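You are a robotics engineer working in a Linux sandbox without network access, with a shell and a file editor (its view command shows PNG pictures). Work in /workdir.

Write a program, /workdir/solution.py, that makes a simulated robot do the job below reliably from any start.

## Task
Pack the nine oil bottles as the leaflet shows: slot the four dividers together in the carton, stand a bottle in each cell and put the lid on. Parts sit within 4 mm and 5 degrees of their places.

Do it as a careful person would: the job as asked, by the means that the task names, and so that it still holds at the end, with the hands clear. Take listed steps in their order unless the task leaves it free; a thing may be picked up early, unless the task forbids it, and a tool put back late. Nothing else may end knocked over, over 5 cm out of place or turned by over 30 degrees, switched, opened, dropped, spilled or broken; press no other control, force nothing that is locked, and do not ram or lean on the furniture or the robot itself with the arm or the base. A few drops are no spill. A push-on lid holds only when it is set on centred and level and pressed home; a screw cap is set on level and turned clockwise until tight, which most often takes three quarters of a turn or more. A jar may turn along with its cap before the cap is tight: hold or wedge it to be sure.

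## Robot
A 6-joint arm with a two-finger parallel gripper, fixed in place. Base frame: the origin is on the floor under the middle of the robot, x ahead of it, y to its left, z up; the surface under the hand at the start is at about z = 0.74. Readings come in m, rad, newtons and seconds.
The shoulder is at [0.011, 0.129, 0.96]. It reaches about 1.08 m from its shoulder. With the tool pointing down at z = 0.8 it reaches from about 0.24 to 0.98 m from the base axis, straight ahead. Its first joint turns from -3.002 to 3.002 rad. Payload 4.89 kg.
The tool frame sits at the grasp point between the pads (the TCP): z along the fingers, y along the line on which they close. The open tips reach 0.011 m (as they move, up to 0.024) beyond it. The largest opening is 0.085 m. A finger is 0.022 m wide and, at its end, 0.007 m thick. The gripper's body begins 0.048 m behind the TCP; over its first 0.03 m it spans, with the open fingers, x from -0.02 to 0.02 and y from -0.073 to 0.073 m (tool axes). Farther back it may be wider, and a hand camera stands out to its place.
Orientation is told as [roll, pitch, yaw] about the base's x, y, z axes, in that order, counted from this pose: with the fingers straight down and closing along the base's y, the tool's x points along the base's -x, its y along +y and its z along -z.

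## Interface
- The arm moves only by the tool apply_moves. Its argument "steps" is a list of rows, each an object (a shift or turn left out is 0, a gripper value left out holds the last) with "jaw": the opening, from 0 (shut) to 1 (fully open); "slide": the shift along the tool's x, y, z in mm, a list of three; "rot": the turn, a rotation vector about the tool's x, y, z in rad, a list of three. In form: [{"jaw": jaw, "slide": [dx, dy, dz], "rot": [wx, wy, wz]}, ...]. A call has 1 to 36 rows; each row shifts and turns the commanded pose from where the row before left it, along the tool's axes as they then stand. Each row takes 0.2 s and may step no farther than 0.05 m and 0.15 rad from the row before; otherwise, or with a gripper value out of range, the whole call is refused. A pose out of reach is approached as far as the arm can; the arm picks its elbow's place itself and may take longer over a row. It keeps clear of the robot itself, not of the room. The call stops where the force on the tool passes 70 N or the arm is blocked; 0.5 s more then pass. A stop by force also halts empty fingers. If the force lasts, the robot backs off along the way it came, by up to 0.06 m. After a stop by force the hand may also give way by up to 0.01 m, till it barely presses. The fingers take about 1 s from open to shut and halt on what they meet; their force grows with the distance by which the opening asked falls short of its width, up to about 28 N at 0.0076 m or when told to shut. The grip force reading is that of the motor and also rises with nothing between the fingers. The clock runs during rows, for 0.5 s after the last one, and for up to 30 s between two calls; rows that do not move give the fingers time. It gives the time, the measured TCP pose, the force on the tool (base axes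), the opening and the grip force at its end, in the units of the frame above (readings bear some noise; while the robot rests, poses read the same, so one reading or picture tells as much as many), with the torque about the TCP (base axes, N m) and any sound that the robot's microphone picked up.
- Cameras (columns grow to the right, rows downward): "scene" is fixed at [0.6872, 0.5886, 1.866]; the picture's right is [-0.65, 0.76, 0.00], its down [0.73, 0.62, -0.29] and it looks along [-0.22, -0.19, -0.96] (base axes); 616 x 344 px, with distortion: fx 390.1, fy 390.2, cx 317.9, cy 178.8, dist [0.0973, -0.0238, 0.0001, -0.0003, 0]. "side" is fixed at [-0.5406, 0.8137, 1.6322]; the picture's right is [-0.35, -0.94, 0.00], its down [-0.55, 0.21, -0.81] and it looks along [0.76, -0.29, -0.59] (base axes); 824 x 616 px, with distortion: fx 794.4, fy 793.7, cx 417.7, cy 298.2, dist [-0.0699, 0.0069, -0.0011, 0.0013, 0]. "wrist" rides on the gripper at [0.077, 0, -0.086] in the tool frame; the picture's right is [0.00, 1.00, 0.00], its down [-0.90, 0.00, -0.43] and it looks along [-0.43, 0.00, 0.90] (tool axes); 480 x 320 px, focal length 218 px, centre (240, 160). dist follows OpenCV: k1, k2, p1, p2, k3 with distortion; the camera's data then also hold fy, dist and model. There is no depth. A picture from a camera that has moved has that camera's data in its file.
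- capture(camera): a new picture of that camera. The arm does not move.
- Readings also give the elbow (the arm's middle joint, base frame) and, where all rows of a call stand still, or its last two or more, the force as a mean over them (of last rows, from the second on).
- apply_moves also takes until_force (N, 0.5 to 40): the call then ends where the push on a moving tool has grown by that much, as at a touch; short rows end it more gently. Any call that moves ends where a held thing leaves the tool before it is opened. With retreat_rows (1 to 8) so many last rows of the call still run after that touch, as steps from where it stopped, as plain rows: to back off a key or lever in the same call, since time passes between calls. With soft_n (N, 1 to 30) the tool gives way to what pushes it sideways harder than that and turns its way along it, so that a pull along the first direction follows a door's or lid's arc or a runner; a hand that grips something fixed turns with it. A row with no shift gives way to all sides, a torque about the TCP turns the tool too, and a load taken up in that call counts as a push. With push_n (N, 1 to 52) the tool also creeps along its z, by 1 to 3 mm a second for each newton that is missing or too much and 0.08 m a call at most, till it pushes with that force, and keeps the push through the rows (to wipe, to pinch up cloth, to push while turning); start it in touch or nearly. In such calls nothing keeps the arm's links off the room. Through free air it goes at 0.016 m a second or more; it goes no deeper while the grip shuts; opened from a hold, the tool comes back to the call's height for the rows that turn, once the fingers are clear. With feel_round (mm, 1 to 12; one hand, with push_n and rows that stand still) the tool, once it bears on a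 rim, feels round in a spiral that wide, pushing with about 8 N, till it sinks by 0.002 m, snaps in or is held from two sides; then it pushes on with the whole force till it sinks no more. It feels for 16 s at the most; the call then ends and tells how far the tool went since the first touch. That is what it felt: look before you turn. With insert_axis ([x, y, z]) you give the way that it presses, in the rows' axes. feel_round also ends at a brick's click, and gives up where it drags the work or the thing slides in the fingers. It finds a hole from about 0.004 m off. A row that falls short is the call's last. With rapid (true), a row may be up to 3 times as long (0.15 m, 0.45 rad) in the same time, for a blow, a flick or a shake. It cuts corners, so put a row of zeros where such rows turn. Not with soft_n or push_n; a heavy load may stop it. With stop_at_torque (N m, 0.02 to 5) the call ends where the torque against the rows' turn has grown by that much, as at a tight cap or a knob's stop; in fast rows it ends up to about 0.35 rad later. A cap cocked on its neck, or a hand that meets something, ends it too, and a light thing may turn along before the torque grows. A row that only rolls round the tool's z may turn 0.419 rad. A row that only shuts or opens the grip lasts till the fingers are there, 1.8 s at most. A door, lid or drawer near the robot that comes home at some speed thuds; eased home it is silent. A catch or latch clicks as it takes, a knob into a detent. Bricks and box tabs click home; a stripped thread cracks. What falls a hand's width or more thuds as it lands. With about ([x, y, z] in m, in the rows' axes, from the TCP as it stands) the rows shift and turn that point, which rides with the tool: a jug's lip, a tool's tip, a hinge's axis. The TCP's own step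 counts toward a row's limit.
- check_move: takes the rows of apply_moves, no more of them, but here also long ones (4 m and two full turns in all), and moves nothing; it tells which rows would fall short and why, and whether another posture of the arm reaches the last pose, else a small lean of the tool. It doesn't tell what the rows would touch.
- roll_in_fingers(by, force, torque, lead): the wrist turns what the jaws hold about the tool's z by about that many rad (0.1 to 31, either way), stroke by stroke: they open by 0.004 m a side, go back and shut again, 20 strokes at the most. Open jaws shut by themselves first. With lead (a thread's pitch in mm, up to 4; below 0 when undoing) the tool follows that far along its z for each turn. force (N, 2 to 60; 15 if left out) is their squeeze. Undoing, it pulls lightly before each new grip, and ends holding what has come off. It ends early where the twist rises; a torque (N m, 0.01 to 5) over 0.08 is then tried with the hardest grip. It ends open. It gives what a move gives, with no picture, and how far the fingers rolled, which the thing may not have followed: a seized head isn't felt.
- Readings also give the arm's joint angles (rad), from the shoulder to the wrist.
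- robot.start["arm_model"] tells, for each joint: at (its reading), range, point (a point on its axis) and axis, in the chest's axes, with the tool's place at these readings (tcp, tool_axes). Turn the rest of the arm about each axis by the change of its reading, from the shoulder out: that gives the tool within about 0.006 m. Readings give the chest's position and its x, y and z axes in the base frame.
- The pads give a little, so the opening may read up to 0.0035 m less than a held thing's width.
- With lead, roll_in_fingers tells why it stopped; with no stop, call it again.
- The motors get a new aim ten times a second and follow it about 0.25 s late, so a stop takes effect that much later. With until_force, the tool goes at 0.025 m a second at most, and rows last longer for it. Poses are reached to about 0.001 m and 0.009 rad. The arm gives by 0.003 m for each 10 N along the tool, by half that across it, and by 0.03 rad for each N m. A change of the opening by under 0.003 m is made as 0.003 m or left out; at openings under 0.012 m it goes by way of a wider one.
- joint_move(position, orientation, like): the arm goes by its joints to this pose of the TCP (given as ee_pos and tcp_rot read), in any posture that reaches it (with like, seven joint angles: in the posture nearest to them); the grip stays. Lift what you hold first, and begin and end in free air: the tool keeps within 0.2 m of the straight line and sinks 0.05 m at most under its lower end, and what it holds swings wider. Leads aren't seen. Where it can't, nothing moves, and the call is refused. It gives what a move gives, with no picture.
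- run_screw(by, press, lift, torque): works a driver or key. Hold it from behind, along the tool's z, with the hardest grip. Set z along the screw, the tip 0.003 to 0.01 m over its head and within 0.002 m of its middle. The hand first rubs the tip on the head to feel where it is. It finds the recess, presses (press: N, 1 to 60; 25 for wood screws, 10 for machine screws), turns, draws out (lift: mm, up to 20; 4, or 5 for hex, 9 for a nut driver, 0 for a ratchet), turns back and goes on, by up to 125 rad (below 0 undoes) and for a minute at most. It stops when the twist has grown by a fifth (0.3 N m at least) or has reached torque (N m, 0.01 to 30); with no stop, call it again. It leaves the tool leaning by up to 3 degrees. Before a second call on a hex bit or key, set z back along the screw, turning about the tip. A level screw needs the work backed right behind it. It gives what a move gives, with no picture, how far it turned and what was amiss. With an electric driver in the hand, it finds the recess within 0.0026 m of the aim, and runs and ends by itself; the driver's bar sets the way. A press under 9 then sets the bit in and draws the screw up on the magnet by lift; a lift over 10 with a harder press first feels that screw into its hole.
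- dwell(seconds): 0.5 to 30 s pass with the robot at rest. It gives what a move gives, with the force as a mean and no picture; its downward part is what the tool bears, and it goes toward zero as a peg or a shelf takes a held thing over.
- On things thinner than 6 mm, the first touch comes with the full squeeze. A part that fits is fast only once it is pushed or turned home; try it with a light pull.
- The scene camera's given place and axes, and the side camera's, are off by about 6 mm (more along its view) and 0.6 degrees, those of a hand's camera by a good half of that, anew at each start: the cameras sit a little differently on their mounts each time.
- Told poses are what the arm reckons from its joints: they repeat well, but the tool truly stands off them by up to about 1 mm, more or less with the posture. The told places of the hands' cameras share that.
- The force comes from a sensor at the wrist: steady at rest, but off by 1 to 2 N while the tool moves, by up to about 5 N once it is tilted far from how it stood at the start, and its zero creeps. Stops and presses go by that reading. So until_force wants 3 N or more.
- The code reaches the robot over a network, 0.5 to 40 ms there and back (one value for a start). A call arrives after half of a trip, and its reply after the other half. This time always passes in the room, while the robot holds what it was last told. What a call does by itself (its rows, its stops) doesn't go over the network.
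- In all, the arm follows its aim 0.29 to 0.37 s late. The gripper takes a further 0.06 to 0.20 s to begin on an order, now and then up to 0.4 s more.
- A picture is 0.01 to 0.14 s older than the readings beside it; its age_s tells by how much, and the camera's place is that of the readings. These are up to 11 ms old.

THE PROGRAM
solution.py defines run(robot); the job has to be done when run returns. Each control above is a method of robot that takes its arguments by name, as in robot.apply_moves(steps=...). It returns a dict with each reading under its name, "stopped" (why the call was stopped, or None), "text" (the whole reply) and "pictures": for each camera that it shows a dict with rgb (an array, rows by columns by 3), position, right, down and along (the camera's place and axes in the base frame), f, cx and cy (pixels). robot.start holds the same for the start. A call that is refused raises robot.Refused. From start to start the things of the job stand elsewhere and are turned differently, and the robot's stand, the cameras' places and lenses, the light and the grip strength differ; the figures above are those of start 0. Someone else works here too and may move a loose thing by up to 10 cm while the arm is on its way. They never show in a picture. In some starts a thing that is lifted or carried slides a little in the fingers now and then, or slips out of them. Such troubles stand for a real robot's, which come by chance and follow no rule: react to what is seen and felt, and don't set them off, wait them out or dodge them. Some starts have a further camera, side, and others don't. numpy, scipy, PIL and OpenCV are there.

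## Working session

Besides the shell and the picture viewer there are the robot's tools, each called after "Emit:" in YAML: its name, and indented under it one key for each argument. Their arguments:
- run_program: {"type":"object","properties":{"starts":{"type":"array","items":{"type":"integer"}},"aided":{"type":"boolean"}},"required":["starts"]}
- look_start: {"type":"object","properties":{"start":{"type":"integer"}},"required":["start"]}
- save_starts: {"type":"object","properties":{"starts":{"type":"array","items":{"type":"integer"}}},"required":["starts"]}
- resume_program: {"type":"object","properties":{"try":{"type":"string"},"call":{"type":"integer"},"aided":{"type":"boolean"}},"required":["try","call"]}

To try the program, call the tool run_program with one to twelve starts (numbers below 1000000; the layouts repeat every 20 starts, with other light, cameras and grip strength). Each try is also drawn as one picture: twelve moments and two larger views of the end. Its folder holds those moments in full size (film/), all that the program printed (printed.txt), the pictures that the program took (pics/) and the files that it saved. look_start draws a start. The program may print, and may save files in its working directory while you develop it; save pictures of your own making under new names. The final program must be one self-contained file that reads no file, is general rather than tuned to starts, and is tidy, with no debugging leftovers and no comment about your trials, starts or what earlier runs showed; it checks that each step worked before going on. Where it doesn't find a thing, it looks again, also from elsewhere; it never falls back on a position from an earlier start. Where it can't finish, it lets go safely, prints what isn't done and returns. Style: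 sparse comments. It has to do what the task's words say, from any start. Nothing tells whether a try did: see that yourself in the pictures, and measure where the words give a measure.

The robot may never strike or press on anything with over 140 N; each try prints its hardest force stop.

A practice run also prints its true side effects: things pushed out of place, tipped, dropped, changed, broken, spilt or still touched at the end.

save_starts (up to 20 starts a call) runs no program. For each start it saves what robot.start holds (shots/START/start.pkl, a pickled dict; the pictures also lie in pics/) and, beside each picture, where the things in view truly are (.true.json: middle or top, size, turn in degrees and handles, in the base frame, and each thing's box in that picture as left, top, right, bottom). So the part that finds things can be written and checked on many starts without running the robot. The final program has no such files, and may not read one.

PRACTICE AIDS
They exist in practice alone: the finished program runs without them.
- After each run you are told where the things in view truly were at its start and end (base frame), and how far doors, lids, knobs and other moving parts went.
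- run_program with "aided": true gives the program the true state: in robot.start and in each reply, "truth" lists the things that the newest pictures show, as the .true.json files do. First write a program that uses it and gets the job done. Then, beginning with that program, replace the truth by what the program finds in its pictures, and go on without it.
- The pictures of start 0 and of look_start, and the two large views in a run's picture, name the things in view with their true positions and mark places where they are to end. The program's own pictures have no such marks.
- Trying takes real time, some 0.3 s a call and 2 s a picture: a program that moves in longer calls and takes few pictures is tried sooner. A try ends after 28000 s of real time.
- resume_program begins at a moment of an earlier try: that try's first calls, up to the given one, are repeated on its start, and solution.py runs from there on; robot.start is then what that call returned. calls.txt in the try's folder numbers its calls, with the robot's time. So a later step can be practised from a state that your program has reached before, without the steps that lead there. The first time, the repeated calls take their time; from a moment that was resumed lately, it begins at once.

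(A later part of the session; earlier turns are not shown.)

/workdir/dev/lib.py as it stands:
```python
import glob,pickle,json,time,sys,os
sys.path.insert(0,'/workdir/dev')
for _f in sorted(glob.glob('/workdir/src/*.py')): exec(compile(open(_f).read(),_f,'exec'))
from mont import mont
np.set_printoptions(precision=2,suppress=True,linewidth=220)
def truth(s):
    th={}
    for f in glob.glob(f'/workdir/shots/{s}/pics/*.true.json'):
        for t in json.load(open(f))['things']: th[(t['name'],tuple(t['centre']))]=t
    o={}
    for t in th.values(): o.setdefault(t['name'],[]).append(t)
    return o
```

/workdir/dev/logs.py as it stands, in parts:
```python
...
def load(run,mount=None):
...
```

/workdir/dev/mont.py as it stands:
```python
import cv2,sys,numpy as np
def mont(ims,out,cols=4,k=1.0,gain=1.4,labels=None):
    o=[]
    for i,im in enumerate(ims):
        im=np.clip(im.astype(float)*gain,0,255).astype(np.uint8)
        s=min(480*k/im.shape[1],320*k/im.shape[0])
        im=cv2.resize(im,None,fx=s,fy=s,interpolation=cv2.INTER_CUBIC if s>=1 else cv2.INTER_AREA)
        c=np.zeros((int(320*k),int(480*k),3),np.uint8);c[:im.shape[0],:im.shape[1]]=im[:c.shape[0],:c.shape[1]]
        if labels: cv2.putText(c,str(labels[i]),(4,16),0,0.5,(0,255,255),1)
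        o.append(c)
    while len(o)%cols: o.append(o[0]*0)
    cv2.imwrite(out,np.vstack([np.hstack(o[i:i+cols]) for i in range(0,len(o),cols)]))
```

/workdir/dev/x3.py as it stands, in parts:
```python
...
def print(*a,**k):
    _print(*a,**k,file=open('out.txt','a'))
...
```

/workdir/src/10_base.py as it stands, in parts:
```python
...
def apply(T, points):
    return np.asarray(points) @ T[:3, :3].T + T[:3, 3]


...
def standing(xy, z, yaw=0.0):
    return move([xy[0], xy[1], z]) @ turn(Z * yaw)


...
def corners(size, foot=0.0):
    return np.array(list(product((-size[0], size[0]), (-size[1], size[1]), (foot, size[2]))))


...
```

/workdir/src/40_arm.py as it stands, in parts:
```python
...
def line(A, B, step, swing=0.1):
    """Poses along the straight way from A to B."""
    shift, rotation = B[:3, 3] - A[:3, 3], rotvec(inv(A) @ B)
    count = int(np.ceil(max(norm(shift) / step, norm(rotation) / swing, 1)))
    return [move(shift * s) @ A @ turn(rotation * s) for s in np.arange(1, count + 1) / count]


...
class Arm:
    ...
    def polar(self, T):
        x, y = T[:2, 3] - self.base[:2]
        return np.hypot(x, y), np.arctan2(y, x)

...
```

```bash
cd /workdir && cat src/30_fit.py src/40_arm.py
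```

```text
# ---------------------------------------------------------------- measuring parts by their edges

# A model gives, for the eye's place in the part's frame, rows of (point, tangent, outward, colour):
# the colour signal falls as one crosses the edge outward.

RED, GREEN, BLUE = np.eye(3)
WARM, YELLOW = RED - GREEN, GREEN - BLUE


def edge(a, b, outward, colour, count):
    s = (np.arange(count)[:, None] + 0.5) / count
    way = np.subtract(b, a)
    return np.c_[a + s * way, np.tile(np.r_[way, outward, colour], (count, 1))]


def side(axis, sign, size, z, colour, count, extent=0.9, facing=1):
    """One side of a level rectangle; axis is the one that it is square to."""
    middle = np.eye(3)[axis] * sign * size[axis] + Z * z
    half = np.eye(3)[1 - axis] * size[1 - axis] * extent
    return edge(middle - half, middle + half, np.eye(3)[axis] * sign * facing, colour, count)


SIDES = list(product((0, 1), (1, -1)))


def carton_edges(eye):
    rows = []
    for axis, sign in SIDES:
        beyond = sign * eye[axis] - CARTON[axis]
        rows.append(side(axis, sign, CARTON, CARTON[2], RED, 28))
        if axis == 1 or beyond < -0.04:
            rows.append(side(axis, sign, CARTON - WALL, CARTON[2], RED, 24, 0.85, -1))
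        if axis == 0:
            rows.append(side(axis, sign, (PAD_FACE, 0.07), PAD_TOP, RED, 14, facing=-1))
        if beyond > 0.025:
            rows.append(side(axis, sign, CARTON, 0, WARM, 12))
    return np.vstack(rows)


def lid_edges(eye):
    rows = []
    for axis, sign in SIDES:
        beyond = sign * eye[axis] - LID[axis]
        rows.append(side(axis, sign, LID, LID[2], RED if beyond > 0.003 else WARM, 28))
        if beyond > 0.02:
            rows.append(side(axis, sign, LID, 0, WARM, 14))
        facing = sign * eye[axis] > HANDLE[axis]
        if axis == 1:
            rows.append(side(axis, sign, HANDLE, HANDLE_UNDERSIDE if facing else HANDLE[2], BLUE, 10, 0.7))
        elif not facing:
            rows.append(side(axis, sign, HANDLE, HANDLE[2], BLUE, 3, 0.5))
    return np.vstack(rows)


def divider_edges(size, eye):
    rows = []
    for sign in (1, -1):
        rows.append(side(0, sign, size, size[2], RED, 4, 0.4))
        for x, half, count in ((-0.056, 0.022, 10), (0, 0.02, 8), (0.056, 0.022, 14)):
            strip = side(1, sign, (half, size[1]), size[2], RED, count, 1)
            strip[:, 0] += x
            rows.append(strip)
    return np.vstack(rows)


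def outline(points, eye, colour, count, behind=None):
    """The outline of a convex body, less what another convex body hides of it."""
    middle = points.mean(0)
    along = unit(middle - eye)
    across = np.linalg.svd(along[None])[2][1:]

    def flat(p):
        return (1000 * ((p - eye) @ across.T) / ((p - eye) @ along)[:, None]).astype(np.float32)

    hull = points[cv2.convexHull(flat(points), returnPoints=False)[:, 0]]
    hull = np.vstack([hull, hull[:1]])
    length = np.r_[0, np.cumsum(norm(np.diff(flat(hull), axis=0), axis=1))]
    at = (np.arange(count) + 0.5) / count * length[-1]
    spots = np.column_stack([np.interp(at, length, c) for c in hull.T])
    tangents = np.diff(hull, axis=0)[np.searchsorted(length, at) - 1]
    rows = np.c_[spots, tangents, spots - middle, np.tile(colour, (count, 1))]
    if behind is None:
        return rows
    cover = cv2.convexHull(flat(behind))
    return rows[[cv2.pointPolygonTest(cover, tuple(map(float, p)), True) < -8 for p in flat(spots)]]


SHOULDER = np.vstack([ring(r, z, 48) for r, z in SHOULDER_PROFILE])
CAP = np.vstack([ring(r, z, 48) for r, z in CAP_PROFILE])


def bottle_edges(eye):
    return np.vstack([outline(CAP, eye, YELLOW, 40), outline(SHOULDER, eye, WARM - GREEN, 40, behind=CAP)])


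def find_edges(view, model, pose, window):
    """Looks up to so many pixels across each model edge.

    Returns the model points in view, their normals in the picture, the edge pixels
    and which of those are clear edges.
    """
    T = inv(view.pose) @ pose
    rows = model(inv(T)[:3, 3])
    rows = rows[view.sees(apply(pose, rows[:, :3]))]
    point, tangent, outward, colour = np.split(rows, 4, axis=1)
    if not len(rows):
        return point, point[:, :2], point[:, :2], np.zeros(0, bool)
    uv = view.pixels(apply(T, point))
    along = unit(view.pixels(apply(T, point + 1e-4 * unit(tangent))) - uv)
    normal = along[:, ::-1] * (1, -1)
    normal *= np.sign(((view.pixels(apply(T, point + 1e-4 * unit(outward))) - uv) * normal).sum(1))[:, None]

    steps = np.arange(-window - 1, window + 1.01, 0.25)
    across = uv[:, None] + steps[:, None] * normal[:, None]
    profile = sum(sample(view.rgb, across + s * along[:, None], cv2.INTER_CUBIC) for s in (-1, 0, 1)) / 3
    signal = (profile * colour[:, None]).sum(2)
    fall, steps = signal[:, :-6] - signal[:, 6:], steps[3:-3]
    peak = (fall[:, 1:-1] >= fall[:, :-2]) & (fall[:, 1:-1] > fall[:, 2:])
    merit = peak * np.clip(fall[:, 1:-1], 0, None)**0.5 * (1 - 0.4 * (steps[1:-1] / window)**2)
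    i, k = np.arange(len(uv)), merit.argmax(1) + 1
    before, best, after = fall[i, k - 1], fall[i, k], fall[i, k + 1]
    offset = steps[k] + 0.125 * np.clip((before - after) / np.minimum(before - 2 * best + after, -1e-6), -2, 2)
    return point, normal, uv + offset[:, None] * normal, peak[i, k - 1] & (best > 5)


Fit = namedtuple("Fit", "pose support mount")


def fit(views, model, guess, spread, windows=(5, 3, 1.5), pivot=(0, 0, 0), mount_spread=(0,) * 6):
    """Fits a part's pose to the edges in some views, and with mount_spread the camera's mount too.

    spread tells how far the part may be shifted and turned about the pivot. The support is the
    share of edge points that agree, for the way of moving the part where that share is least.
    """
    sigma = np.r_[spread, mount_spread]
    free = np.flatnonzero(sigma)
    sigma, x = sigma[free], np.zeros(12)

    def posed(x):
        return guess @ move(pivot) @ nudge(x[:6]) @ inv(move(pivot)), nudge(x[6:])

    def misses(x, found):
        pose, mount = posed(x)
        return np.concatenate([((v.pixels(apply(inv(v.pose @ mount) @ pose, point)) - uv) * normal).sum(1)
                               for v, (point, normal, uv, _) in zip(views, found)])

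    for window in windows:
        pose, mount = posed(x)
        found = [find_edges(v.shifted(mount), model, pose, window) for v in views]
        clear = np.concatenate([f[3] for f in found])
        if clear.sum() < 12:
            return Fit(guess, 0.0, np.eye(4))
        miss, start = misses(x, found), x[free]
        slope = np.column_stack([misses(x + 1e-5 * np.eye(12)[i], found) - miss for i in free]) / 1e-5
        for scale in np.geomspace(1.5 * window, window / 2, 6):
            left = miss + slope @ (x[free] - start)
            weighted = slope.T * clear / (1 + (left / scale)**2)**2 / (0.5 * window)**2
            x[free] -= np.linalg.solve(weighted @ slope + np.diag(sigma**-2.0),
                                       weighted @ left + x[free] / sigma**2)

    agree = clear & (np.abs(misses(x, found)) < 0.8)
    loose = slope[:, (free < 6) & (sigma >= np.where(free < 3, 0.003, 0.03))]
    everything = loose.T @ loose + 1e-3 * np.eye(loose.shape[1])
    support = eigh(loose[agree].T @ loose[agree], everything, eigvals_only=True)[0]
    pose, mount = posed(x)
    return Fit(pose, min(support, agree.mean()), mount)


# ---------------------------------------------------------------- the arm

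def line(A, B, step, swing=0.1):
    """Poses along the straight way from A to B."""
    shift, rotation = B[:3, 3] - A[:3, 3], rotvec(inv(A) @ B)
    count = int(np.ceil(max(norm(shift) / step, norm(rotation) / swing, 1)))
    return [move(shift * s) @ A @ turn(rotation * s) for s in np.arange(1, count + 1) / count]


def raised(T, height):
    return move(Z * height) @ T


def backed(T, distance):
    return T @ move(-Z * distance)


def slanted(tilt, roll=0.0):
    """The tool pointing down, tipped so that its camera rises, then rolled about x."""
    return turn(X * roll) @ turn(Y * tilt) @ DOWN


def spin_and_tilt(T):
    """Splits a tool's orientation into a turn about the vertical and a level rotation vector."""
    x, y, z, w = Rotation.from_matrix((T @ DOWN)[:3, :3]).as_quat()
    spin = 2 * np.arctan2(z, w)
    return spin, rotvec(turn(-Z * spin) @ T @ DOWN)


def fingertip(opening):
    """How far the fingers reach beyond the TCP."""
    return np.sqrt(0.0575**2 - (opening / 2 - 0.005)**2) - 0.033


def hand_boxes(opening):
    """The hand as boxes (low corner, high corner) in the tool's frame."""
    half, tip = opening / 2, fingertip(opening)
    boxes = [((-0.02, -0.073, -0.078), (0.02, 0.073, -0.048)),
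             ((-0.04, -0.045, -0.19), (0.04, 0.045, -0.078)),
             ((-0.06, -0.06, -0.3), (0.06, 0.06, -0.19)),
             ((0.04, -0.02, -0.115), (0.1, 0.02, -0.078))]
    for s in (1, -1):
        boxes += [((-0.011, s * half, tip - 0.04), (0.011, s * (half + 0.008), tip)),
                  ((-0.011, s * half, tip - 0.04), (0.011, s * (half + 0.013), tip - 0.014)),
                  ((-0.0135, s * half, -0.05), (0.0135, s * (half + 0.031), tip - 0.043)),
                  ((-0.02, s * half, -0.05), (0.02, s * (half + 0.014), tip - 0.048))]
    return boxes


@cache
def hand_points(opening):
    return np.array([point for low, high in hand_boxes(opening) for point in product(
        *[np.linspace(a, b, min(int(abs(b - a) / 0.012) + 2, 7)) for a, b in zip(low, high)])])


def clearance(points, solids):
    """Least distance to upright prisms (pose, (half length, half width, height), corner radius)."""
    least = np.inf
    for pose, size, radius in solids:
        local = apply(inv(pose), points)
        out = np.abs(local[:, :2]) - size[:2]
        side = norm(np.maximum(out, 0), axis=1) + np.minimum(out.max(1), 0) - radius
        out = np.c_[side, local[:, 2] - size[2]]
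        least = min(least, (norm(np.maximum(out, 0), axis=1) + np.minimum(out.max(1), 0)).min())
    return least


EMPTY_HEIGHT = 0.18  # of the TCP over the table, when the empty hand travels
CARRY_HEIGHT = 0.128  # of the underside of a carried part


class Arm:
    UPPER, FORE, SIDE, WRIST, TOOL = 0.425, 0.392, 0.134, 0.1, 0.242
    SPAN = 0.085

    def __init__(self, robot):
        self.robot = robot
        self.base = np.add(robot.start["chest position"], robot.start["arm_model"]["point"][0])
        self.read(robot.start)
        self.aim, self.gain = self.pose, 0.5

    def read(self, reply):
        self.pose = move(reply["ee_pos"])
        self.pose[:3, :3] = Rotation.from_euler("xyz", reply["tcp_rot"]).as_matrix() @ DOWN[:3, :3]
        self.opening = reply["grip_width"]
        self.force = np.array(reply["contact_force"])

    def polar(self, T):
        x, y = T[:2, 3] - self.base[:2]
        return np.hypot(x, y), np.arctan2(y, x)

    def outward(self, T):
        """The yaw at which the hand's camera faces away from the base."""
        return self.polar(T)[1] + np.pi

    def joints(self, T):
        """The first, elbow and last two joint angles for a pose; the elbow is 0 out of reach."""
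        z = T[:3, 2]
        wrist = T[:3, 3] - self.TOOL * z - self.base
        first = np.arctan2(wrist[1], wrist[0]) - np.arcsin(min(1, self.SIDE / norm(wrist[:2])))
        across = np.array([-np.sin(first), np.cos(first), 0])
        link = unit(np.cross(z, across))
        reach = wrist - self.WRIST * link - self.SIDE * across
        bend = (reach @ reach - self.UPPER**2 - self.FORE**2) / (2 * self.UPPER * self.FORE)
        return (first, np.arccos(np.clip(bend, -1, 1)), np.arccos(z @ across),
                np.arctan2(T[:3, 1] @ link, -T[:3, 0] @ link))

    def reaches(self, T, bend=0.2):
        _, elbow, wrist, last = self.joints(T)
        return bend < elbow < 2.6 and 0.4 < wrist < 2.74 and abs(last) < 3.02

    def drawn_in(self, T):
        """The pose, brought toward the base until the arm is no longer stretched."""
        inward = move(np.r_[unit(self.base[:2] - T[:2, 3]), 0] * 0.002)
        while self.joints(T)[1] < 0.15 and self.polar(T)[0] > 0.5:
            T = inward @ T
        return T

    def follow(self, poses, opening=None, **options):
        """Runs through the poses, a row each. Returns why it stopped short, if it did."""
        grip = {} if opening is None else {"jaw": float(opening / self.SPAN)}
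        for first in range(0, len(poses), 36):
            way = [self.aim] + poses[first:first + 36]
            steps = [inv(A) @ B for A, B in zip(way, way[1:])]
            reply = self.robot.apply_moves(
                steps=[{"slide": (1000 * S[:3, 3]).tolist(), "rot": rotvec(S).tolist(), **grip}
                       for S in steps], **options)
            self.read(reply)
            self.aim = way[-1]
            if reply["stopped"]:
                self.aim, self.gain = self.pose, 0.5
                return reply["stopped"]
        if norm(self.force) < 4:
            # The commanded pose is never told, so the estimate of it is drawn toward the readings.
            error = inv(self.aim) @ self.pose
            self.aim = self.aim @ nudge(self.gain * np.r_[error[:3, 3], rotvec(error)])
            self.gain = max(self.gain / (1 + self.gain), 0.15)
        return None

    def go(self, T, step=0.02, **options):
        return self.follow(line(self.aim, T, step), **options)

    def grip(self, opening):
        self.follow([self.aim], opening)
        self.follow([self.aim] * 2)

    def arc(self, A, B):
        """Poses from A to B round the base, turning the way that the last joint allows."""
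        (spin, tilt), (end_spin, end_tilt) = spin_and_tilt(A), spin_and_tilt(B)
        start, end = self.joints(A), self.joints(B)
        allowed = (end[0] - start[0]) - (end[3] - start[3])
        first = np.r_[self.polar(A), A[2, 3], spin, tilt]
        last = np.r_[self.polar(B), B[2, 3], spin + allowed + wrap(end_spin - spin - allowed), end_tilt]
        change = np.abs(last - first)
        count = int(max(norm(A[:3, 3] - B[:3, 3]) / 0.03, (change[3] + norm(change[4:])) / 0.12)) + 1
        bow = min(0.25 * change[1] + 0.02 * change[3], 0.1) * ramp(max(first[0], last[0]), 0.5, 0.7)
        poses = []
        for s in (1 - np.cos(np.linspace(0, np.pi, count + 2)[1:])) / 2:
            radius, angle, z, spin, *tilt = first + s * (last - first)
            radius -= 4 * bow * s * (1 - s)
            xy = self.base[:2] + radius * np.array([np.cos(angle), np.sin(angle)])
            poses.append(standing(xy, z, spin) @ turn(tilt) @ DOWN)
        return poses

    def travel(self, goal, height, opening=None):
        """Goes up to a height that clears everything, across, and down to the goal."""
        up, over = (self.drawn_in(raised(T, max(height - T[2, 3], 0))) for T in (self.aim, goal))
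        way = [self.aim] + [self.drawn_in(T) for T in self.arc(up, over)] + [goal]
        way.insert(1, up)
        return self.follow([T for A, B in zip(way, way[1:]) if not np.allclose(A, B, atol=1e-6)
                            for T in line(A, B, 0.04, 0.14)] or [goal], opening)
```

```bash
cd /workdir && cat src/50_parts.py src/60_eyes.py dev/x3.py
```

```text
# ---------------------------------------------------------------- the parts

@dataclass(eq=False)
class Kind:
    name: str
    size: np.ndarray
    edges: object  # edge model
    pattern: list  # colour pattern
    cell: float  # grid on which the pattern is searched for
    solids: list  # for clearance, in the part's frame
    foot: float = 0.0  # height over the table at which it waits
    round: bool = False
    grasps: list = ()  # (cost, tool pose in the part's frame)
    opening: float = 0.0
    widths: tuple = (0, 0)  # what the jaws may read when they hold it
    play: tuple = ()  # how it may shift in the fingers


@dataclass(eq=False)
class Part:
    kind: Kind
    pose: np.ndarray


def prism(size, at=(0, 0, 0), radius=0.0):
    return move(at), np.array(size), radius


def divider_kind(name, size):
    grasps = [(abs(tilt) + 80 * back, move(Z * (size[2] - 0.008 + back)) @ slanted(tilt))
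              for tilt in np.radians(range(-15, 45, 5)) for back in (0, 0.004, 0.008, 0.012)]
    return Kind(name, size, partial(divider_edges, size), divider_pattern(size, STAND_FLOOR), 0.001,
                [prism(size)], foot=STAND_FLOOR, grasps=grasps, opening=0.02, widths=(0.0012, 0.005),
                play=(0.003, 0.0005, 0.01, 0.003, 0.005, 0.004))


def handle_grasps(opening):
    """Square grips of the bar and, for a lid that is out of their reach, grips across its corners."""
    grasps = []
    for tilt, roll in product(np.radians(range(0, 45, 5)), np.radians((0, 22, -22, 30, -30, 37, -37, 44, -44))):
        G = move(Z * (HANDLE[2] + HANDLE_UNDERSIDE) / 2) @ slanted(tilt, roll)
        back = (LID[2] + 0.0025 - apply(G, hand_points(opening))[:, 2].min()) / -G[2, 2]
        grasps.append((100 * back + (2 if roll else 2 * abs(tilt - 0.3)), backed(G, back)))
    return grasps


CARTON_KIND = Kind(
    "carton", CARTON, carton_edges, CARTON_PATTERN, 0.003,
    [prism((0.005, CARTON[1], CARTON[2]), (s * (CARTON[0] - 0.005), 0, 0)) for s in (1, -1)]
    + [prism((CARTON[0], WALL / 2, CARTON[2]), (0, s * (CARTON[1] - WALL / 2), 0)) for s in (1, -1)],
    opening=0.026, widths=(0.0012, 0.013))
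LONG_KIND = divider_kind("long divider", LONG)
CROSS_KIND = divider_kind("cross divider", CROSS)
BOTTLE_KIND = Kind(
    "bottle", np.array([BODY_RADIUS, BODY_RADIUS, BOTTLE_TOP]), bottle_edges, BOTTLE_PATTERN, 0.002,
    [prism((0, 0, 0.066), radius=BODY_RADIUS), prism((0, 0, BOTTLE_TOP), radius=CAP_RADIUS)], round=True,
    grasps=[(abs(tilt - 0.3), backed(move(Z * 0.099) @ slanted(tilt), 0.004))
            for tilt in np.radians(range(0, 55, 5))],
    opening=0.043, widths=(0.023, 0.03), play=(0.003, 0.0007, 0.01, 0.006, 0.04, 0))
LID_KIND = Kind(
    "lid", LID, lid_edges, lid_pattern(), 0.003, [prism(LID), prism(HANDLE)],
    grasps=handle_grasps(0.026), opening=0.026, widths=(0.008, 0.02),
    play=(0.003, 0.003, 0.005, 0.06, 0.06, 0.01))

LID_SEAT = move(Z * (FLOOR + BOTTLE_TOP + WALL + 0.001 - LID[2]))
LONG_SEATS = [standing((0, s * PITCH / 2), FLOOR) for s in (1, -1)]
CROSS_SEATS = [standing((s * PITCH / 2, 0), FLOOR, np.pi / 2) for s in (1, -1)]


def solids_of(parts):
    return [(part.pose @ T, size, radius) for part in parts for T, size, radius in part.kind.solids]


def bodies_of(part):
    """Convex point sets that cover a part in a picture."""
    if part.kind.round:
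        return [apply(part.pose, CAP), apply(part.pose, np.r_[SHOULDER, ring(BODY_RADIUS, 0.02)])]
    return [apply(pose, corners(size)) for pose, size, _ in solids_of([part])]


def turned_like(pose, like, kind):
    """Of the poses that look the same, the one that is turned most like another."""
    spin = heading(inv(pose) @ like)
    return pose @ turn(Z * (spin if kind.round else spin - wrap(spin, np.pi)))


# ---------------------------------------------------------------- looking

ON_TABLE = (0.01, 0.01, 0.0006, 0, 0, 0.1)
SURE, LIKELY = 0.5, 0.33  # support asked of a new sighting, and of a part that is where it was


class Eyes:
    def __init__(self, robot, arm):
        self.robot, self.arm = robot, arm
        self.mount, self.table = MOUNT, TABLE

    def snap(self):
        """A picture of the hand's camera, less the fingers."""
        view = View(self.robot.capture(camera="wrist")["pictures"]["wrist"])
        tool = view.pose @ inv(MOUNT)
        tool[:3, 3] = self.arm.pose[:3, 3]
        view.pose = tool @ self.mount
        view.free[-15:] = 0
        fingers = [list(product(*zip(*box))) for box in hand_boxes(self.arm.opening)[4:]]
        return view.without([apply(tool, points) for points in fingers])

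    def tool(self, view):
        return view.pose @ inv(self.mount)

    def look_at(self, xy, distance, spin=0.2, slope=0.0):
        """Goes where the hand's camera sees a place clear of the fingers, and takes a picture."""
        target = standing(xy, self.table + 0.06)
        ahead = distance * unit(np.array([0, -0.2, 1]))
        for slope in np.arange(slope, 0.9, 0.05):
            T = turn(Z * self.arm.polar(target)[1]) @ turn(-Y * slope) @ turn(Z * (np.pi + spin)) @ slanted(0.25)
            T = move(target[:3, 3] - apply(T @ MOUNT, ahead)) @ T
            T = raised(T, max(self.table + EMPTY_HEIGHT - T[2, 3], 0))
            if self.arm.reaches(T, 0.3):
                break
        self.arm.travel(self.arm.drawn_in(T), self.table + EMPTY_HEIGHT)
        return self.snap()

    def confirm(self, view, kind, pose, need=LIKELY):
        """The exact pose of a standing part that is about where it is thought to be, or None."""
        pose = standing(pose[:2, 3], pose[2, 3], heading(pose))
        spread = np.multiply(ON_TABLE, (1, 1, 1, 1, 1, not kind.round))
        fits = [fit([view], kind.edges, pose, spread, windows) for windows in ((3, 1.5), (9, 5, 3, 1.5))]
        best = max(fits, key=lambda f: f.support)
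        return best.pose if best.support >= need else None

    def candidates(self, view, kind, centre, reach, count):
        step = min(3.5 * kind.cell / kind.size[0], 0.09)
        yaws = [0] if kind.round else np.arange(0, np.pi, step)
        hits = search(view, kind.pattern, self.table, centre, reach, kind.cell, yaws, count, 0.025)
        return [standing(xy, self.table + kind.foot, yaw) for score, xy, yaw in hits if score > 0.35]

    def recognise(self, view, kind, centre, reach, count=3):
        """Poses of all standing parts of a kind within reach of a place."""
        poses = []
        for guess in self.candidates(view, kind, centre, reach, count):
            pose = self.confirm(view, kind, guess, SURE)
            if pose is not None and all(apart(pose, other) > 0.02 for other in poses):
                poses.append(pose)
        return poses

    def calibrate(self, views, carton):
        """Finds the camera's true place on the hand from views of the carton; returns the carton."""
        result = fit(views, carton_edges, carton, (0.01, 0.01, 0.002, 0, 0, 0.1), (9, 6, 4, 3, 2, 1.5),
                     mount_spread=(0.004,) * 3 + (0.008,) * 3)
        if result.support < SURE:
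            return None
        self.mount, self.table = self.mount @ result.mount, result.pose[2, 3]
        for view in views:
            view.pose = view.pose @ result.mount
        return result.pose

    def in_hand(self, view, kind, held):
        """The pose of a held part in the tool's frame, which may have slid since held."""
        tool = self.tool(view)
        pivot = inv(held)[:3, 3]
        best = None
        for drop in (0, 0.005, 0.01, 0.015, 0.02, 0.025):
            result = fit([view], kind.edges, raised(tool @ held, -drop), kind.play, (6, 3, 1.5), pivot)
            if best is None or result.support > best.support + 0.1:
                best = result
        return inv(tool) @ best.pose if best.support >= LIKELY else None
exec(open('/workdir/dev/lib.py').read())
LOG=[]
_print=print
def print(*a,**k):
    _print(*a,**k,file=open('out.txt','a'))
def tpose(t): return standing(t['centre'],t['foot_top_z'][0],np.radians(t['yaw']))
def bottle_solids(T): return [(T,np.array([0,0,.07]),BODY_RADIUS),(T,np.array([0,0,BOTTLE_TOP]),.014)]
class Job:
    def __init__(s,robot):
        s.robot=robot; s.arm=Arm(robot); s.things=[]; s.update(robot.start['truth']); s.held=None; s.stage=''
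        f=robot.apply_moves
        def am(**k):
            r=f(**k); s.last=r
            if r['stopped'] and 'changed by as much' not in r['stopped'] or 'sound' in r['text'] or 'heard' in r['text']: print(s.stage,'REPLY',r['time'],r['stopped'],r['ee_pos'],[l for l in r['text'].split('\n') if 'sound' in l or 'heard' in l])
            return r
        class R: apply_moves=staticmethod(am)
        s.arm.robot=R
    def update(s,tr):
        used=set();rest=[]
        for t in tr:
            c=[o for o in s.things if o['name']==t['name'] and norm(np.subtract(o['centre'],t['centre']))<.004]
            if c: c[0].update(t); used.add(id(c[0]))
            else: rest.append(t)
        for t in rest:
            c=[o for o in s.things if o['name']==t['name'] and id(o) not in used]
            if not hasattr(s,'held'): s.things.append(dict(t)); continue
            if s.held is not None and s.held['name']==t['name'] and id(s.held) not in used and norm(np.subtract(t['centre'],s.arm.pose[:3,3]))<.2: o=s.held
            elif not c: s.things.append(dict(t)); continue
            else:
                o=min(c,key=lambda o:norm(np.subtract(o['centre'],t['centre'])))
                print(s.stage,'MOVED',o['name'],o['centre'],'->',t['centre'],o['yaw'],t['yaw'],t['tilt'],'tcp',s.arm.pose[:3,3])
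            o.update(t); used.add(id(o))
    def snap(s,tag,cam='wrist'):
        r=s.robot.capture(camera=cam); s.update(r['truth']); LOG.append((s.stage+' '+tag,r,s.last)); return r
    def named(s,n): return [t for t in s.things if t['name']==n]
    def solids(s,skip=None):
        o=[]
        for t in s.things:
            if t is skip or t['name']=='divider stand': continue
            if t['name']=='oil bottle': o+=bottle_solids(tpose(t))
            elif t['name']=='bottle carton':
                for e in (1,-1): o+=[(tpose(t)@move([e*.086,0,0]),np.array([.005,.084,.072]),0),(tpose(t)@move([0,e*.0825,0]),np.array([.091,.0015,.072]),0)]
            else: o.append((tpose(t),np.array(t['size'])*[.5,.5,1] if 'lid' not in t['name'] else LID,0))
        return o
    def best(s,poses,G,opening,solids,lift,want=.012):
        out=(np.inf,None)
        for c,T in poses:
            H=T@G
            if c<out[0] and s.arm.reaches(H) and s.arm.reaches(raised(H,lift)):
                near=[x for x in solids if apart(x[0],H)<.3]
                cl=clearance(apply(H,hand_points(opening)),near)
                if cl>.001: out=min(out,(c+100*max(0,want-cl),T),key=lambda x:x[0])
        return out
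    def plan(s,grasps,src,dst,opening,solids,lift):
        out=(np.inf,)
        for c,G in sorted(grasps,key=lambda g:g[0]):
            if c>=out[0]: break
            a,A=s.best(src,G,opening,solids,lift)
            if A is None: continue
            b,B=s.best(dst,G,opening,solids,lift)
            if c+a+b<out[0]: out=(c+a+b,G,A,B)
        if len(out)==1: raise Failed('no plan')
        return out
    def transfer(s,t,mk,opening,width):
        for k in range(3):
            try: return s.transfer1(t,mk,opening,width)
            except Failed as e:
                if str(e)!='lost': raise
                s.held=t; s.arm.go(s.arm.aim,opening=opening); s.arm.grip(opening); s.snap('lost'); s.snap('lost','scene'); s.held=None
                print(s.stage,'LOST at tcp',s.arm.pose[:3,3]*1000,'now',t['centre'],t['tilt'])
                if t['tilt']>5 or t['foot_top_z'][0]>.75: return
    def transfer1(s,t,mk,opening,width):
        arm=s.arm
        for k in range(3):
            lift=.09 if 'divider' in t['name'] else .125; c,G,A,B=s.plan(*mk(t),opening,s.solids(t),lift); old=list(t['centre'])
            arm.travel(backed(A@G,.08),TABLE+.18,opening); s.snap('hover'); s.snap('hover','scene')
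            if norm(np.subtract(old,t['centre']))>.002: continue
            arm.go(A@G,.01); s.snap('open')
            if norm(np.subtract(old,t['centre']))>.002: arm.go(backed(A@G,.08)); continue
            break
        Cold=tpose(s.named('bottle carton')[0])
        arm.grip(0); w0=arm.opening; s.held=t; s.snap('shut')
        rel=lambda: (apply(inv(arm.pose@inv(G)),t['centre'])*1000).round(0)
        r0=rel()
        msg=f"{s.stage} c{c:.1f} tilt{np.degrees(lean(G@DOWN)):.0f} w{w0*1000:.1f}"
        def chk(tag):
            s.snap(tag); d=rel()-r0
            if abs(d).max()>1.5 or t['tilt']>1 or abs(arm.opening-w0)>.001: print(s.stage,tag,'slide',d,'tilt',t['tilt'],'w',arm.opening,t['centre'],'t',s.last['time'])
            if arm.opening<.001 or abs(d).max()>30: raise Failed('lost')
            return inv(arm.pose)@move(arm.pose[:3,:3]@inv(G)[:3,:3]@d/1000)@arm.pose@inv(G)
        arm.go(raised(A@G,.02),.005); chk('lift1')
        arm.go(raised(A@G,lift),.02); chk('lift2'); fz=arm.force[2]
        arm.travel(raised(B@G,lift),TABLE+.125+G[2,3]); H=chk('over'); s.snap('over','scene')
        C=tpose(s.named('bottle carton')[0]); B=C@inv(Cold)@B
        top=.072 if 'lid' not in t['name'] else .112
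        E=B@inv(H); gap=TABLE+top-B[2,3]
        for ex,ey in ((0,0),(0,1),(0,-1),(1,0),(-1,0),(0,2),(0,-2)):
            E=B@move([ex*.0015,ey*.0015,0])@inv(H); P=E@H
            arm.go(raised(E,gap+.016),.01); chk('entry')
            if 'divider' in t['name']:
                L=t['size'][0]/2
                def at(x,z,a): return P@move([L+x,0,z])@turn(Y*np.radians(a))@move([-L,0,0])@inv(H)
                arm.go(at(-.003,gap+.004,4),.005)
                way=[arm.aim,at(-.003,gap-.007,4),at(.002,gap-.007,4),at(.002,gap-.007,1),at(.002,gap-.008,0),at(0,gap-.012,0),at(0,.04,0),at(0,.026,0),at(0,.008,0),at(0,-.012,0)]
                steps=[.002,.002,.002,.002,.002,.004,.002,.004,.002]
                st=arm.follow([T for a,b,k in zip(way,way[1:],steps) for T in line(a,b,k,.015)],until_force=15)
            else:
                st=arm.follow(line(arm.aim,raised(E,gap-.012),.002)+line(raised(E,gap-.012),raised(E,.008),.004)+line(raised(E,.008),raised(E,-.012),.002),until_force=5)
            dz=arm.pose[2,3]-E[2,3]
            if dz<.008: break
            print(s.stage,'jam at %.1f'%(dz*1000),arm.force); s.snap('jam'); arm.go(raised(arm.aim,gap+.016-dz),.005)
            C2=tpose(s.named('bottle carton')[0]); B=C2@inv(C)@B; C=C2
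        s.snap('down'); dz=arm.pose[2,3]-E[2,3]
        print(msg,'fz',fz,'end dz %.1f'%(dz*1000),arm.force,bool(st),end=' ')
        arm.grip(opening); arm.go(backed(arm.aim,.08),.01); s.snap('rel'); s.held=None
        print('at',(apply(inv(tpose(s.named('bottle carton')[0])),t['centre'])*1000).round(0),t['tilt'])
        if dz>.01: raise Failed('jam')
def run(robot):
    J=Job(robot); arm=J.arm
    flips=lambda T:[(0,T),(0,T@turn(Z*np.pi))]
    spins=lambda T:[(abs(a-.15)*.3,standing(T[:2,3],T[2,3],arm.outward(T)+a)) for a in np.arange(-1.35,1.7,.25)]
    C=lambda:tpose(J.named('bottle carton')[0])
    try:
        arm.travel(standing((.5,.3),1.0,0)@DOWN,1.0); J.snap('start','scene')
        gr=[(abs(a-10)*.02+(8-d)*.08,move([0,0,.064-d/1000])@slanted(np.radians(a))) for a in range(-20,45,5) for d in (8,4,0,-4)]
        seats=[standing((0,s*.0275),FLOOR) for s in (1,-1)]+[standing((s*.0275,0),FLOOR,np.pi/2) for s in (1,-1)]
        def fine(C): return all(any(arm.reaches(raised(T@move([0,0,.056])@slanted(a),.09),.25) for _,T in flips(C@p) for a in (0,.17,.35)) for p in seats)
        if not fine(C()):
            ct=J.named('bottle carton')[0]; sol=J.solids(ct); c0=C(); opts=[]
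            rim=np.array([p for a,b in zip(corners(CARTON)[[0,2,6,4]],corners(CARTON)[[2,6,4,0]]) for p in np.linspace(a,b,15)])+[0,0,.02]
            for dx,dy,a in product(range(-35,36,7),range(-35,36,7),(0,7,-7,14,-14)):
                if np.hypot(dx,dy)<=36: opts.append((np.hypot(dx,dy)+abs(a)*2,c0@standing((dx/1000,dy/1000),0,np.radians(a))))
            c1=next(T for _,T in sorted(opts,key=lambda o:o[0]) if fine(T) and clearance(apply(T,rim),sol)>.004)
            walls=[(0,turn(Z*(a+f))@move([0,y,.072+.006])@slanted(0)) for a,y in ((0,.0825),(0,-.0825),(np.pi/2,.086),(np.pi/2,-.086)) for f in (0,np.pi)]
            walls=[(arm.polar(c0@G)[0]*10,G) for _,G in walls]
            c,G,_,_=J.plan(walls,[(0,c0)],[(0,c1)],.024,sol,.06)
            arm.travel(raised(c0@G,.06),TABLE+.18,.024); arm.go(c0@G,.01); arm.grip(0); J.held=ct; arm.go(c1@G,.003); J.snap('drawn'); print('drawn',(inv(c0)@c1)[:2,3]*1000,heading(inv(c0)@c1),arm.opening,arm.force); arm.grip(.024); arm.go(raised(arm.aim,.06)); J.snap('drawn'); J.held=None
        for n,pl in (('long divider',standing((0,.0275),FLOOR)),('long divider',standing((0,-.0275),FLOOR)),('cross divider',standing((.0275,0),FLOOR,np.pi/2)),('cross divider',standing((-.0275,0),FLOOR,np.pi/2))):
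            t=min([t for t in J.named(n) if apart(tpose(t),C())>.1],key=lambda t:arm.polar(tpose(t))[0]); J.stage=n
            gr=[(abs(a-10)*.02+(8-d)*.08,move([0,0,.064-d/1000])@slanted(np.radians(a))) for a in range(-20,45,5) for d in (8,4,0,-4)]
            J.transfer(t,lambda t:(gr,flips(tpose(t)),flips(C()@pl)),.02,.003)
        cells=sorted([standing((i*PITCH,j*PITCH),FLOOR) for i in (-1,0,1) for j in (-1,0,1)],key=lambda T:-arm.polar(C()@T)[0])
        for i,pl in enumerate(cells):
            J.stage=f'bottle{i}'
            gr=[(abs(a-20)*.02,move([0,0,.099])@slanted(np.radians(a))@move([0,0,-d/1000])) for a in range(0,55,5) for d in (8,)]
            t=max([t for t in J.named('oil bottle') if apart(tpose(t),C())>.1 and t['tilt']<5],key=lambda t:arm.polar(tpose(t))[0])
            J.transfer(t,lambda t:(gr,spins(tpose(t)),spins(C()@pl)),.042,.026)
        J.stage='lid'
        gr=[(abs(a-20)*.02+(r!=0)*1+abs(r)*.02+d*.05,move([0,0,.095])@slanted(np.radians(a),np.radians(r))@move([0,0,-d/1000])) for a in range(0,45,5) for r in (0,20,-20,25,-25,30,-30,35,-35,40,-40) for d in (4,7,10,13,16)]
        J.transfer(J.named('carton lid')[0],lambda t:(gr,flips(tpose(t)),flips(raised(C(),.045))),.026,.012)
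        J.snap('end','scene')
    except Failed as e: print('FAILED',J.stage,e)
    pickle.dump((robot.start,LOG),open('log.pkl','wb'))
```

```bash
cd /workdir && cat dev/lib.py dev/logs.py dev/show.py dev/t6.py dev/t2.py; ls shots | head -30; ls runs/010_start2; cat runs/010_start2/out.txt
```

```text
import glob,pickle,json,time,sys,os
sys.path.insert(0,'/workdir/dev')
for _f in sorted(glob.glob('/workdir/src/*.py')): exec(compile(open(_f).read(),_f,'exec'))
from mont import mont
np.set_printoptions(precision=2,suppress=True,linewidth=220)
def truth(s):
    th={}
    for f in glob.glob(f'/workdir/shots/{s}/pics/*.true.json'):
        for t in json.load(open(f))['things']: th[(t['name'],tuple(t['centre']))]=t
    o={}
    for t in th.values(): o.setdefault(t['name'],[]).append(t)
    return o
from lib import *
def tpose(t): return standing(t['centre'],t['foot_top_z'][0],np.radians(t['yaw']))
def fingers(opening):
    return [np.array(list(product(*zip(a,b)))) for a,b in hand_boxes(round(opening,3))[4:]]
def load(run,mount=None):
    st,L=pickle.load(open(f'/workdir/runs/{run}/log.pkl','rb'))
    class R: start=st
    arm=Arm(R); out=[]
    for i,(t,s,r) in enumerate(L):
        if 'wrist' not in s['pictures']: continue
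        v=View(s['pictures']['wrist']); arm.read(r); tool=v.pose@inv(MOUNT); tool[:3,3]=arm.pose[:3,3]
        v.pose=tool@(MOUNT if mount is None else mount)
        v=v.without([apply(tool,b) for b in fingers(arm.opening)]); v.free[300:]=0
        v.tool=tool; v.tag=t; v.i=i; v.truth=s['truth']; v.opening=arm.opening; out.append(v)
    return out
def named(v,n): return [t for t in v.truth if t['name']==n]
def draw(v,model,pose,k=2,crop=None):
    im=np.clip(v.rgb[...,::-1]*1.2+(1-v.free[...,None])*[0,0,25],0,255).astype(np.uint8); im=cv2.resize(im,None,fx=k,fy=k,interpolation=cv2.INTER_CUBIC)
    p,n,uv,c=find_edges(v,model,pose,1.5); q=v.project(apply(pose,p)); ok=c&(abs(((q-uv)*n).sum(1))<.8)
    for a,o in zip(q,ok): cv2.circle(im,tuple(np.round((a+.5)*k-.5).astype(int)),1,(0,255,0) if o else (0,0,255),-1)
    return im
LEVEL=np.array([.01,.01,.002,0,0,.1])
def calibrate(run):
    vs=load(run); use=[v for v in vs if v.tag.endswith(('divider rel','bottle0 rel','bottle1 rel','bottle2 rel'))]
    m=np.eye(4)
    # carton moves between views: alternate
    for it in range(4):
        vv=[]
        for v in use:
            w=v.shifted(m); f=fit([w],carton_edges,tpose(named(v,'bottle carton')[0]),[.01,.01,.0005,0,0,.1],(8,5,3,1.5))
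            w.pose=inv(tpose(named(v,'bottle carton')[0]))@w.pose; vv.append(w)
        f=fit(vv,carton_edges,np.eye(4),[.0005,.0005,.001,0,0,.003],(8,5,3,2),[.005]*3+[.01]*3); m=m@f.mount
    return MOUNT@m,f
from lib import *
run=sys.argv[1]; pat=sys.argv[2].split(','); cols=int(sys.argv[3]) if len(sys.argv)>3 else 4; k=float(sys.argv[4]) if len(sys.argv)>4 else 1
st,L=pickle.load(open(f'/workdir/runs/{run}/log.pkl','rb'))
ims=[];lab=[]
for i,(t,s,r) in enumerate(L):
    cam=list(s['pictures'])[0]
    if any((p.isdigit() and int(p)==i) or (not p.isdigit() and p in t and cam=='wrist') for p in pat): ims.append(s['pictures'][cam]['rgb'][...,::-1]); lab.append(f'{i} {t}')
mont(ims[:16],'/workdir/v/a.png',cols,k,1.3,lab)
from logs import *
K={'long divider':LONG_KIND,'cross divider':CROSS_KIND,'oil bottle':BOTTLE_KIND,'carton lid':LID_KIND}
def tp(t,k):
    T=standing(t['centre'],t['centre'][2]-t['size'][2]/2,np.radians(t['yaw'])); return T
ims=[]
for run in sys.argv[1:]:
    M=pickle.load(open(f'/workdir/runs/{run}/mount.pkl','rb')); vs=load(run,M); E=Eyes(None,None); E.mount=M
    for v in vs:
        n='oil bottle' if 'bottle' in v.tag else 'carton lid' if 'lid' in v.tag else v.tag.rsplit(' ',1)[0]
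        if n not in K or not named(v,n): continue
        k=K[n]; t=min(named(v,n),key=lambda t:norm(v.tool[:3,3]-t['centre'])); T=turned_like(tp(t,k),v.tool@DOWN,k); st=v.tag.split()[-1]
        if st=='hover': print(); print(v.i,v.tag[:7],end=' ')
        if st in('hover','open','shut'):
            spread = np.multiply(ON_TABLE, (1, 1, 1, 1, 1, not k.round)); f=fit([v],k.edges,T,spread); print(st[:2],'%.2f'%f.support,end=' ')
            if st=='shut': held=inv(v.tool)@f.pose; d0=inv(f.pose)@T
        if st in('shut','lift1','entry'):
            fs=[fit([v],k.edges,raised(v.tool@held,-d),k.play,(6,3,1.5),inv(held)[:3,3]) for d in (0,.005,.01,.015,.02,.025)]
            f=fs[0]
            for g in fs:
                if g.support>f.support+.1: f=g
            c=np.array([0,0,t['size'][2]/2]); e=f.pose[:3,:3].T@(apply(f.pose@d0,c)-t['centre'])*1000
            print('|',st[:2],'%.2f'%f.support,e.round(1),'%.1f/%d'%(np.degrees(lean(f.pose)),t['tilt']),end=' ')
            if f.support<.45 or abs(e).max()>2.5: ims.append(draw(v,k.edges,f.pose))
if ims: mont(ims[:9],'/workdir/v/a.png',3,1.35,1)
from lib import *
class R: pass
for run in ('010_start6','010_start3','010_start19','010_start35'):
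    st,L=pickle.load(open(f'/workdir/runs/{run}/log.pkl','rb')); R.start=st; arm=Arm(R)
    A=[];b=[];rot=[]
    for t,s,r in L:
        if 'wrist' not in s['pictures']: continue
        w=s['pictures']['wrist']; v=View(w); arm.read(r); T=v.pose@inv(MOUNT)
        A.append(np.c_[np.eye(3),T[:3,:3]]); b.append(T[:3,3]-arm.pose[:3,3]); rot.append(rotvec(inv(arm.pose)@T))
    x=np.linalg.lstsq(np.vstack(A),np.concatenate(b),rcond=None)[0]
    res=np.array([bb-a@x for a,bb in zip(A,b)])
    print(run,x*1000,res.std(0)*1000,abs(res).max(0)*1000,'rot',np.mean(rot,0)*1000,np.std(rot,0)*1000,{k:v for k,v in w.items() if k not in('rgb','position','right','down','along')})
for s in range(20):
    w=pickle.load(open(f'/workdir/shots/{s}/start.pkl','rb'))['pictures']['wrist']; print(w['f'],w['cx'],w['cy'],w.get('dist'),w['rgb'].shape,end='; ')
0
1
10
11
12
13
14
15
16
17
18
19
2
3
4
5
6
7
8
9
calls.txt
film
film.png
log.pkl
mount.pkl
out.txt
pics
printed.txt
solution.py
long divider c0.3 tilt0 w2.7 fz -0.6 end dz -0.1 [0.3 0.4 0.5] True at [-0. 28. 36.] 0
long divider c0.3 tilt0 w2.7 fz -0.8 end dz 0.8 [0.7 0.3 0.9] True at [ -0. -27.  36.] 0
cross divider c0.3 tilt0 w2.7 fz -0.4 end dz -0.5 [0.7 0.2 1.4] True at [27. -0. 36.] 0
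cross divider c0.1 tilt10 w2.7 fz 0.3 end dz -0.4 [ 0.3 -0.4  0.8] True at [-27.   0.  36.] 0
bottle0 c0.3 tilt35 w26.7 fz -1.3 end dz 1.7 [-0.6 -0.1  0.6] True at [55. 56. 58.] 0
bottle1 c0.2 tilt25 w26.4 fz -2.1 end dz 0.5 [ 0.1 -0.5  0.5] True at [-1. 54. 58.] 0
bottle2 c0.1 tilt20 w26.4 fz -2.1 end dz -0.4 [-0.1 -0.2  0.6] True at [-54.  55.  58.] 0
bottle3 c0.0 tilt20 w26.7 fz -2.3 end dz 1.6 [-0.4 -0.4  0.5] True at [54.  1. 58.] 0
bottle4 c0.1 tilt20 w26.7 fz -1.9 end dz 0.1 [-0.6 -0.5  0. ] True at [ 0.  1. 58.] 0
bottle5 c0.0 tilt20 w26.4 fz -2.2 end dz -0.1 [-0.1 -0.2  0.1] True at [-56.   0.  58.] 0
bottle6 c0.0 tilt20 w26.7 fz -2.8 end dz -1.7 [-0.2 -0.5  0.1] True at [ 55. -54.  58.] 0
bottle7 c0.1 tilt20 w26.7 fz -2.1 end dz -0.4 [-0.6 -0.4  0.2] True at [ -0. -54.  58.] 0
bottle8 c0.0 tilt20 w26.7 fz -2.7 end dz -0.7 [-0.7 -0.6  0.1] True at [-53. -53.  58.] 0
lid MOVED carton lid [0.99, 0.311, 0.789] -> [0.94, 0.286, 0.789] -32.0 -31.0 0 tcp [0.98 0.32 0.85]
lid c0.6 tilt20 w14.1 fz -2.9 end dz -0.8 [0.7 0.  1.8] True at [-2. -1. 95.] 0
```

View /workdir/start0/pics/000_scene.png

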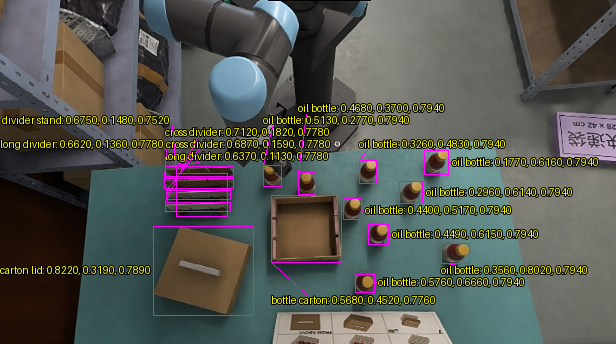

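View /workdir/start0/pics/000_side.png

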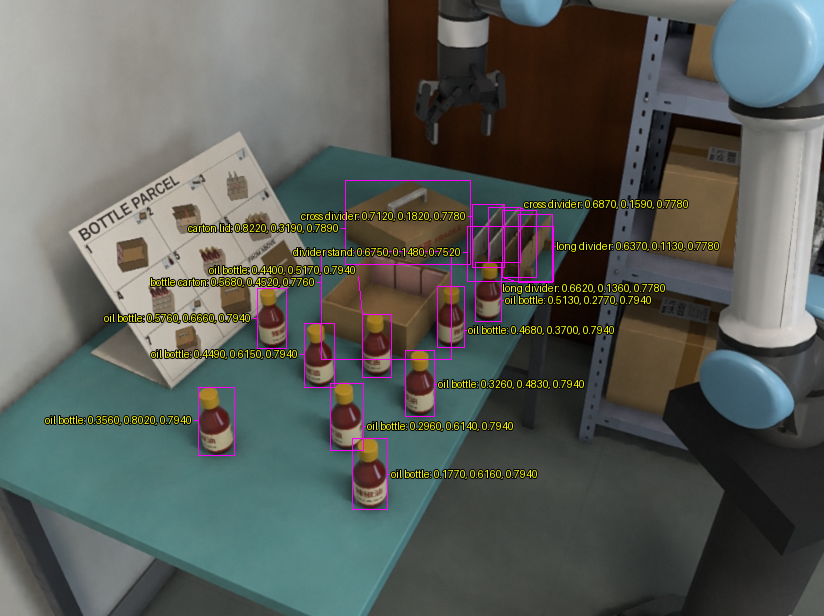

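```bash
cd /workdir && cat > dev/l1.py <<'E'
from lib import *
import matplotlib
E
cat > dev/l1.py <<'E'
from lib import *
ims=[]
for s in range(20):
    st=pickle.load(open(f'/workdir/shots/{s}/start.pkl','rb')); T=truth(s)
    class R: start=st
    arm=Arm(R); c=T['bottle carton'][0]; C=standing(c['centre'],.74,np.radians(c['yaw']))
    sc=st['pictures']['scene']; la=np.array(sc['position'])+np.array(sc['along'])*(sc['position'][2]-.74)/-sc['along'][2]
    pol=lambda t:(arm.polar(standing(t['centre'],0))[0],np.degrees(arm.polar(standing(t['centre'],0))[1]))
    rel=lambda t:norm(np.subtract(t['centre'][:2],c['centre'][:2]))
    print(s,'base',arm.base,'ee',np.round(st['ee_pos'],2),'C r%.2f a%.0f yaw%.0f'%(*pol(c),c['yaw']),'look-C',la[:2]-c['centre'][:2],'lid %.2f st %.2f'%(rel(T['carton lid'][0]),rel(T['divider stand'][0])),'bot max %.2f n%d'%(max(map(rel,T['oil bottle'])),len(T['oil bottle'])),'side' in st['pictures'])
    im=np.full((330,330,3),40,np.uint8); P=lambda p:tuple(int(x) for x in (165-(p[1]-c['centre'][1])*280,165-(p[0]-c['centre'][0])*280))
    for n,l in T.items():
        for t in l:
            col={'oil bottle':(0,200,255),'bottle carton':(0,255,0),'carton lid':(255,120,0),'divider stand':(255,255,255)}.get(n,(200,0,200))
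            if n=='oil bottle': cv2.circle(im,P(t['centre']),6,col,1)
            else:
                q=apply(standing(t['centre'],0,np.radians(t['yaw'])),corners(np.array(t['size'])/2)[[0,2,6,4]]); cv2.polylines(im,[np.array([P(p) for p in q])],True,col,1)
    cv2.line(im,P(c['centre']),P(arm.base),(90,90,90),1); cv2.circle(im,P(st['ee_pos']),3,(0,0,255),-1); cv2.circle(im,P(la),3,(255,0,255),-1)
    ims.append(im)
mont(ims,'/workdir/v/a.png',5,1,1,[str(i) for i in range(20)])
E
cd dev && python l1.py; cat mont.py
```

```text
0 base [0.06 0.   0.96] ee [0.55 0.33 1.1 ] C r0.68 a42 yaw-47 look-C [-0.14 -0.08] lid 0.29 st 0.32 bot max 0.42 n9 True
import cv2,sys,numpy as np
def mont(ims,out,cols=4,k=1.0,gain=1.4,labels=None):
    o=[]
    for i,im in enumerate(ims):
        im=np.clip(im.astype(float)*gain,0,255).astype(np.uint8)
        s=min(480*k/im.shape[1],320*k/im.shape[0])
        im=cv2.resize(im,None,fx=s,fy=s,interpolation=cv2.INTER_CUBIC if s>=1 else cv2.INTER_AREA)
        c=np.zeros((int(320*k),int(480*k),3),np.uint8);c[:im.shape[0],:im.shape[1]]=im[:c.shape[0],:c.shape[1]]
        if labels: cv2.putText(c,str(labels[i]),(4,16),0,0.5,(0,255,255),1)
        o.append(c)
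    while len(o)%cols: o.append(o[0]*0)
    cv2.imwrite(out,np.vstack([np.hstack(o[i:i+cols]) for i in range(0,len(o),cols)]))Traceback (most recent call last):
  File "/workdir/dev/l1.py", line 10, in <module>
    print(s,'base',arm.base,'ee',np.round(st['ee_pos'],2),'C r%.2f a%.0f yaw%.0f'%(*pol(c),c['yaw']),'look-C',la[:2]-c['centre'][:2],'lid %.2f st %.2f'%(rel(T['carton lid'][0]),rel(T['divider stand'][0])),'bot max %.2f n%d'%(max(map(rel,T['oil bottle'])),len(T['oil bottle'])),'side' in st['pictures'])
                                                                                                                                                                                     ~^^^^^^^^^^^^^^^^^
KeyError: 'divider stand'
```

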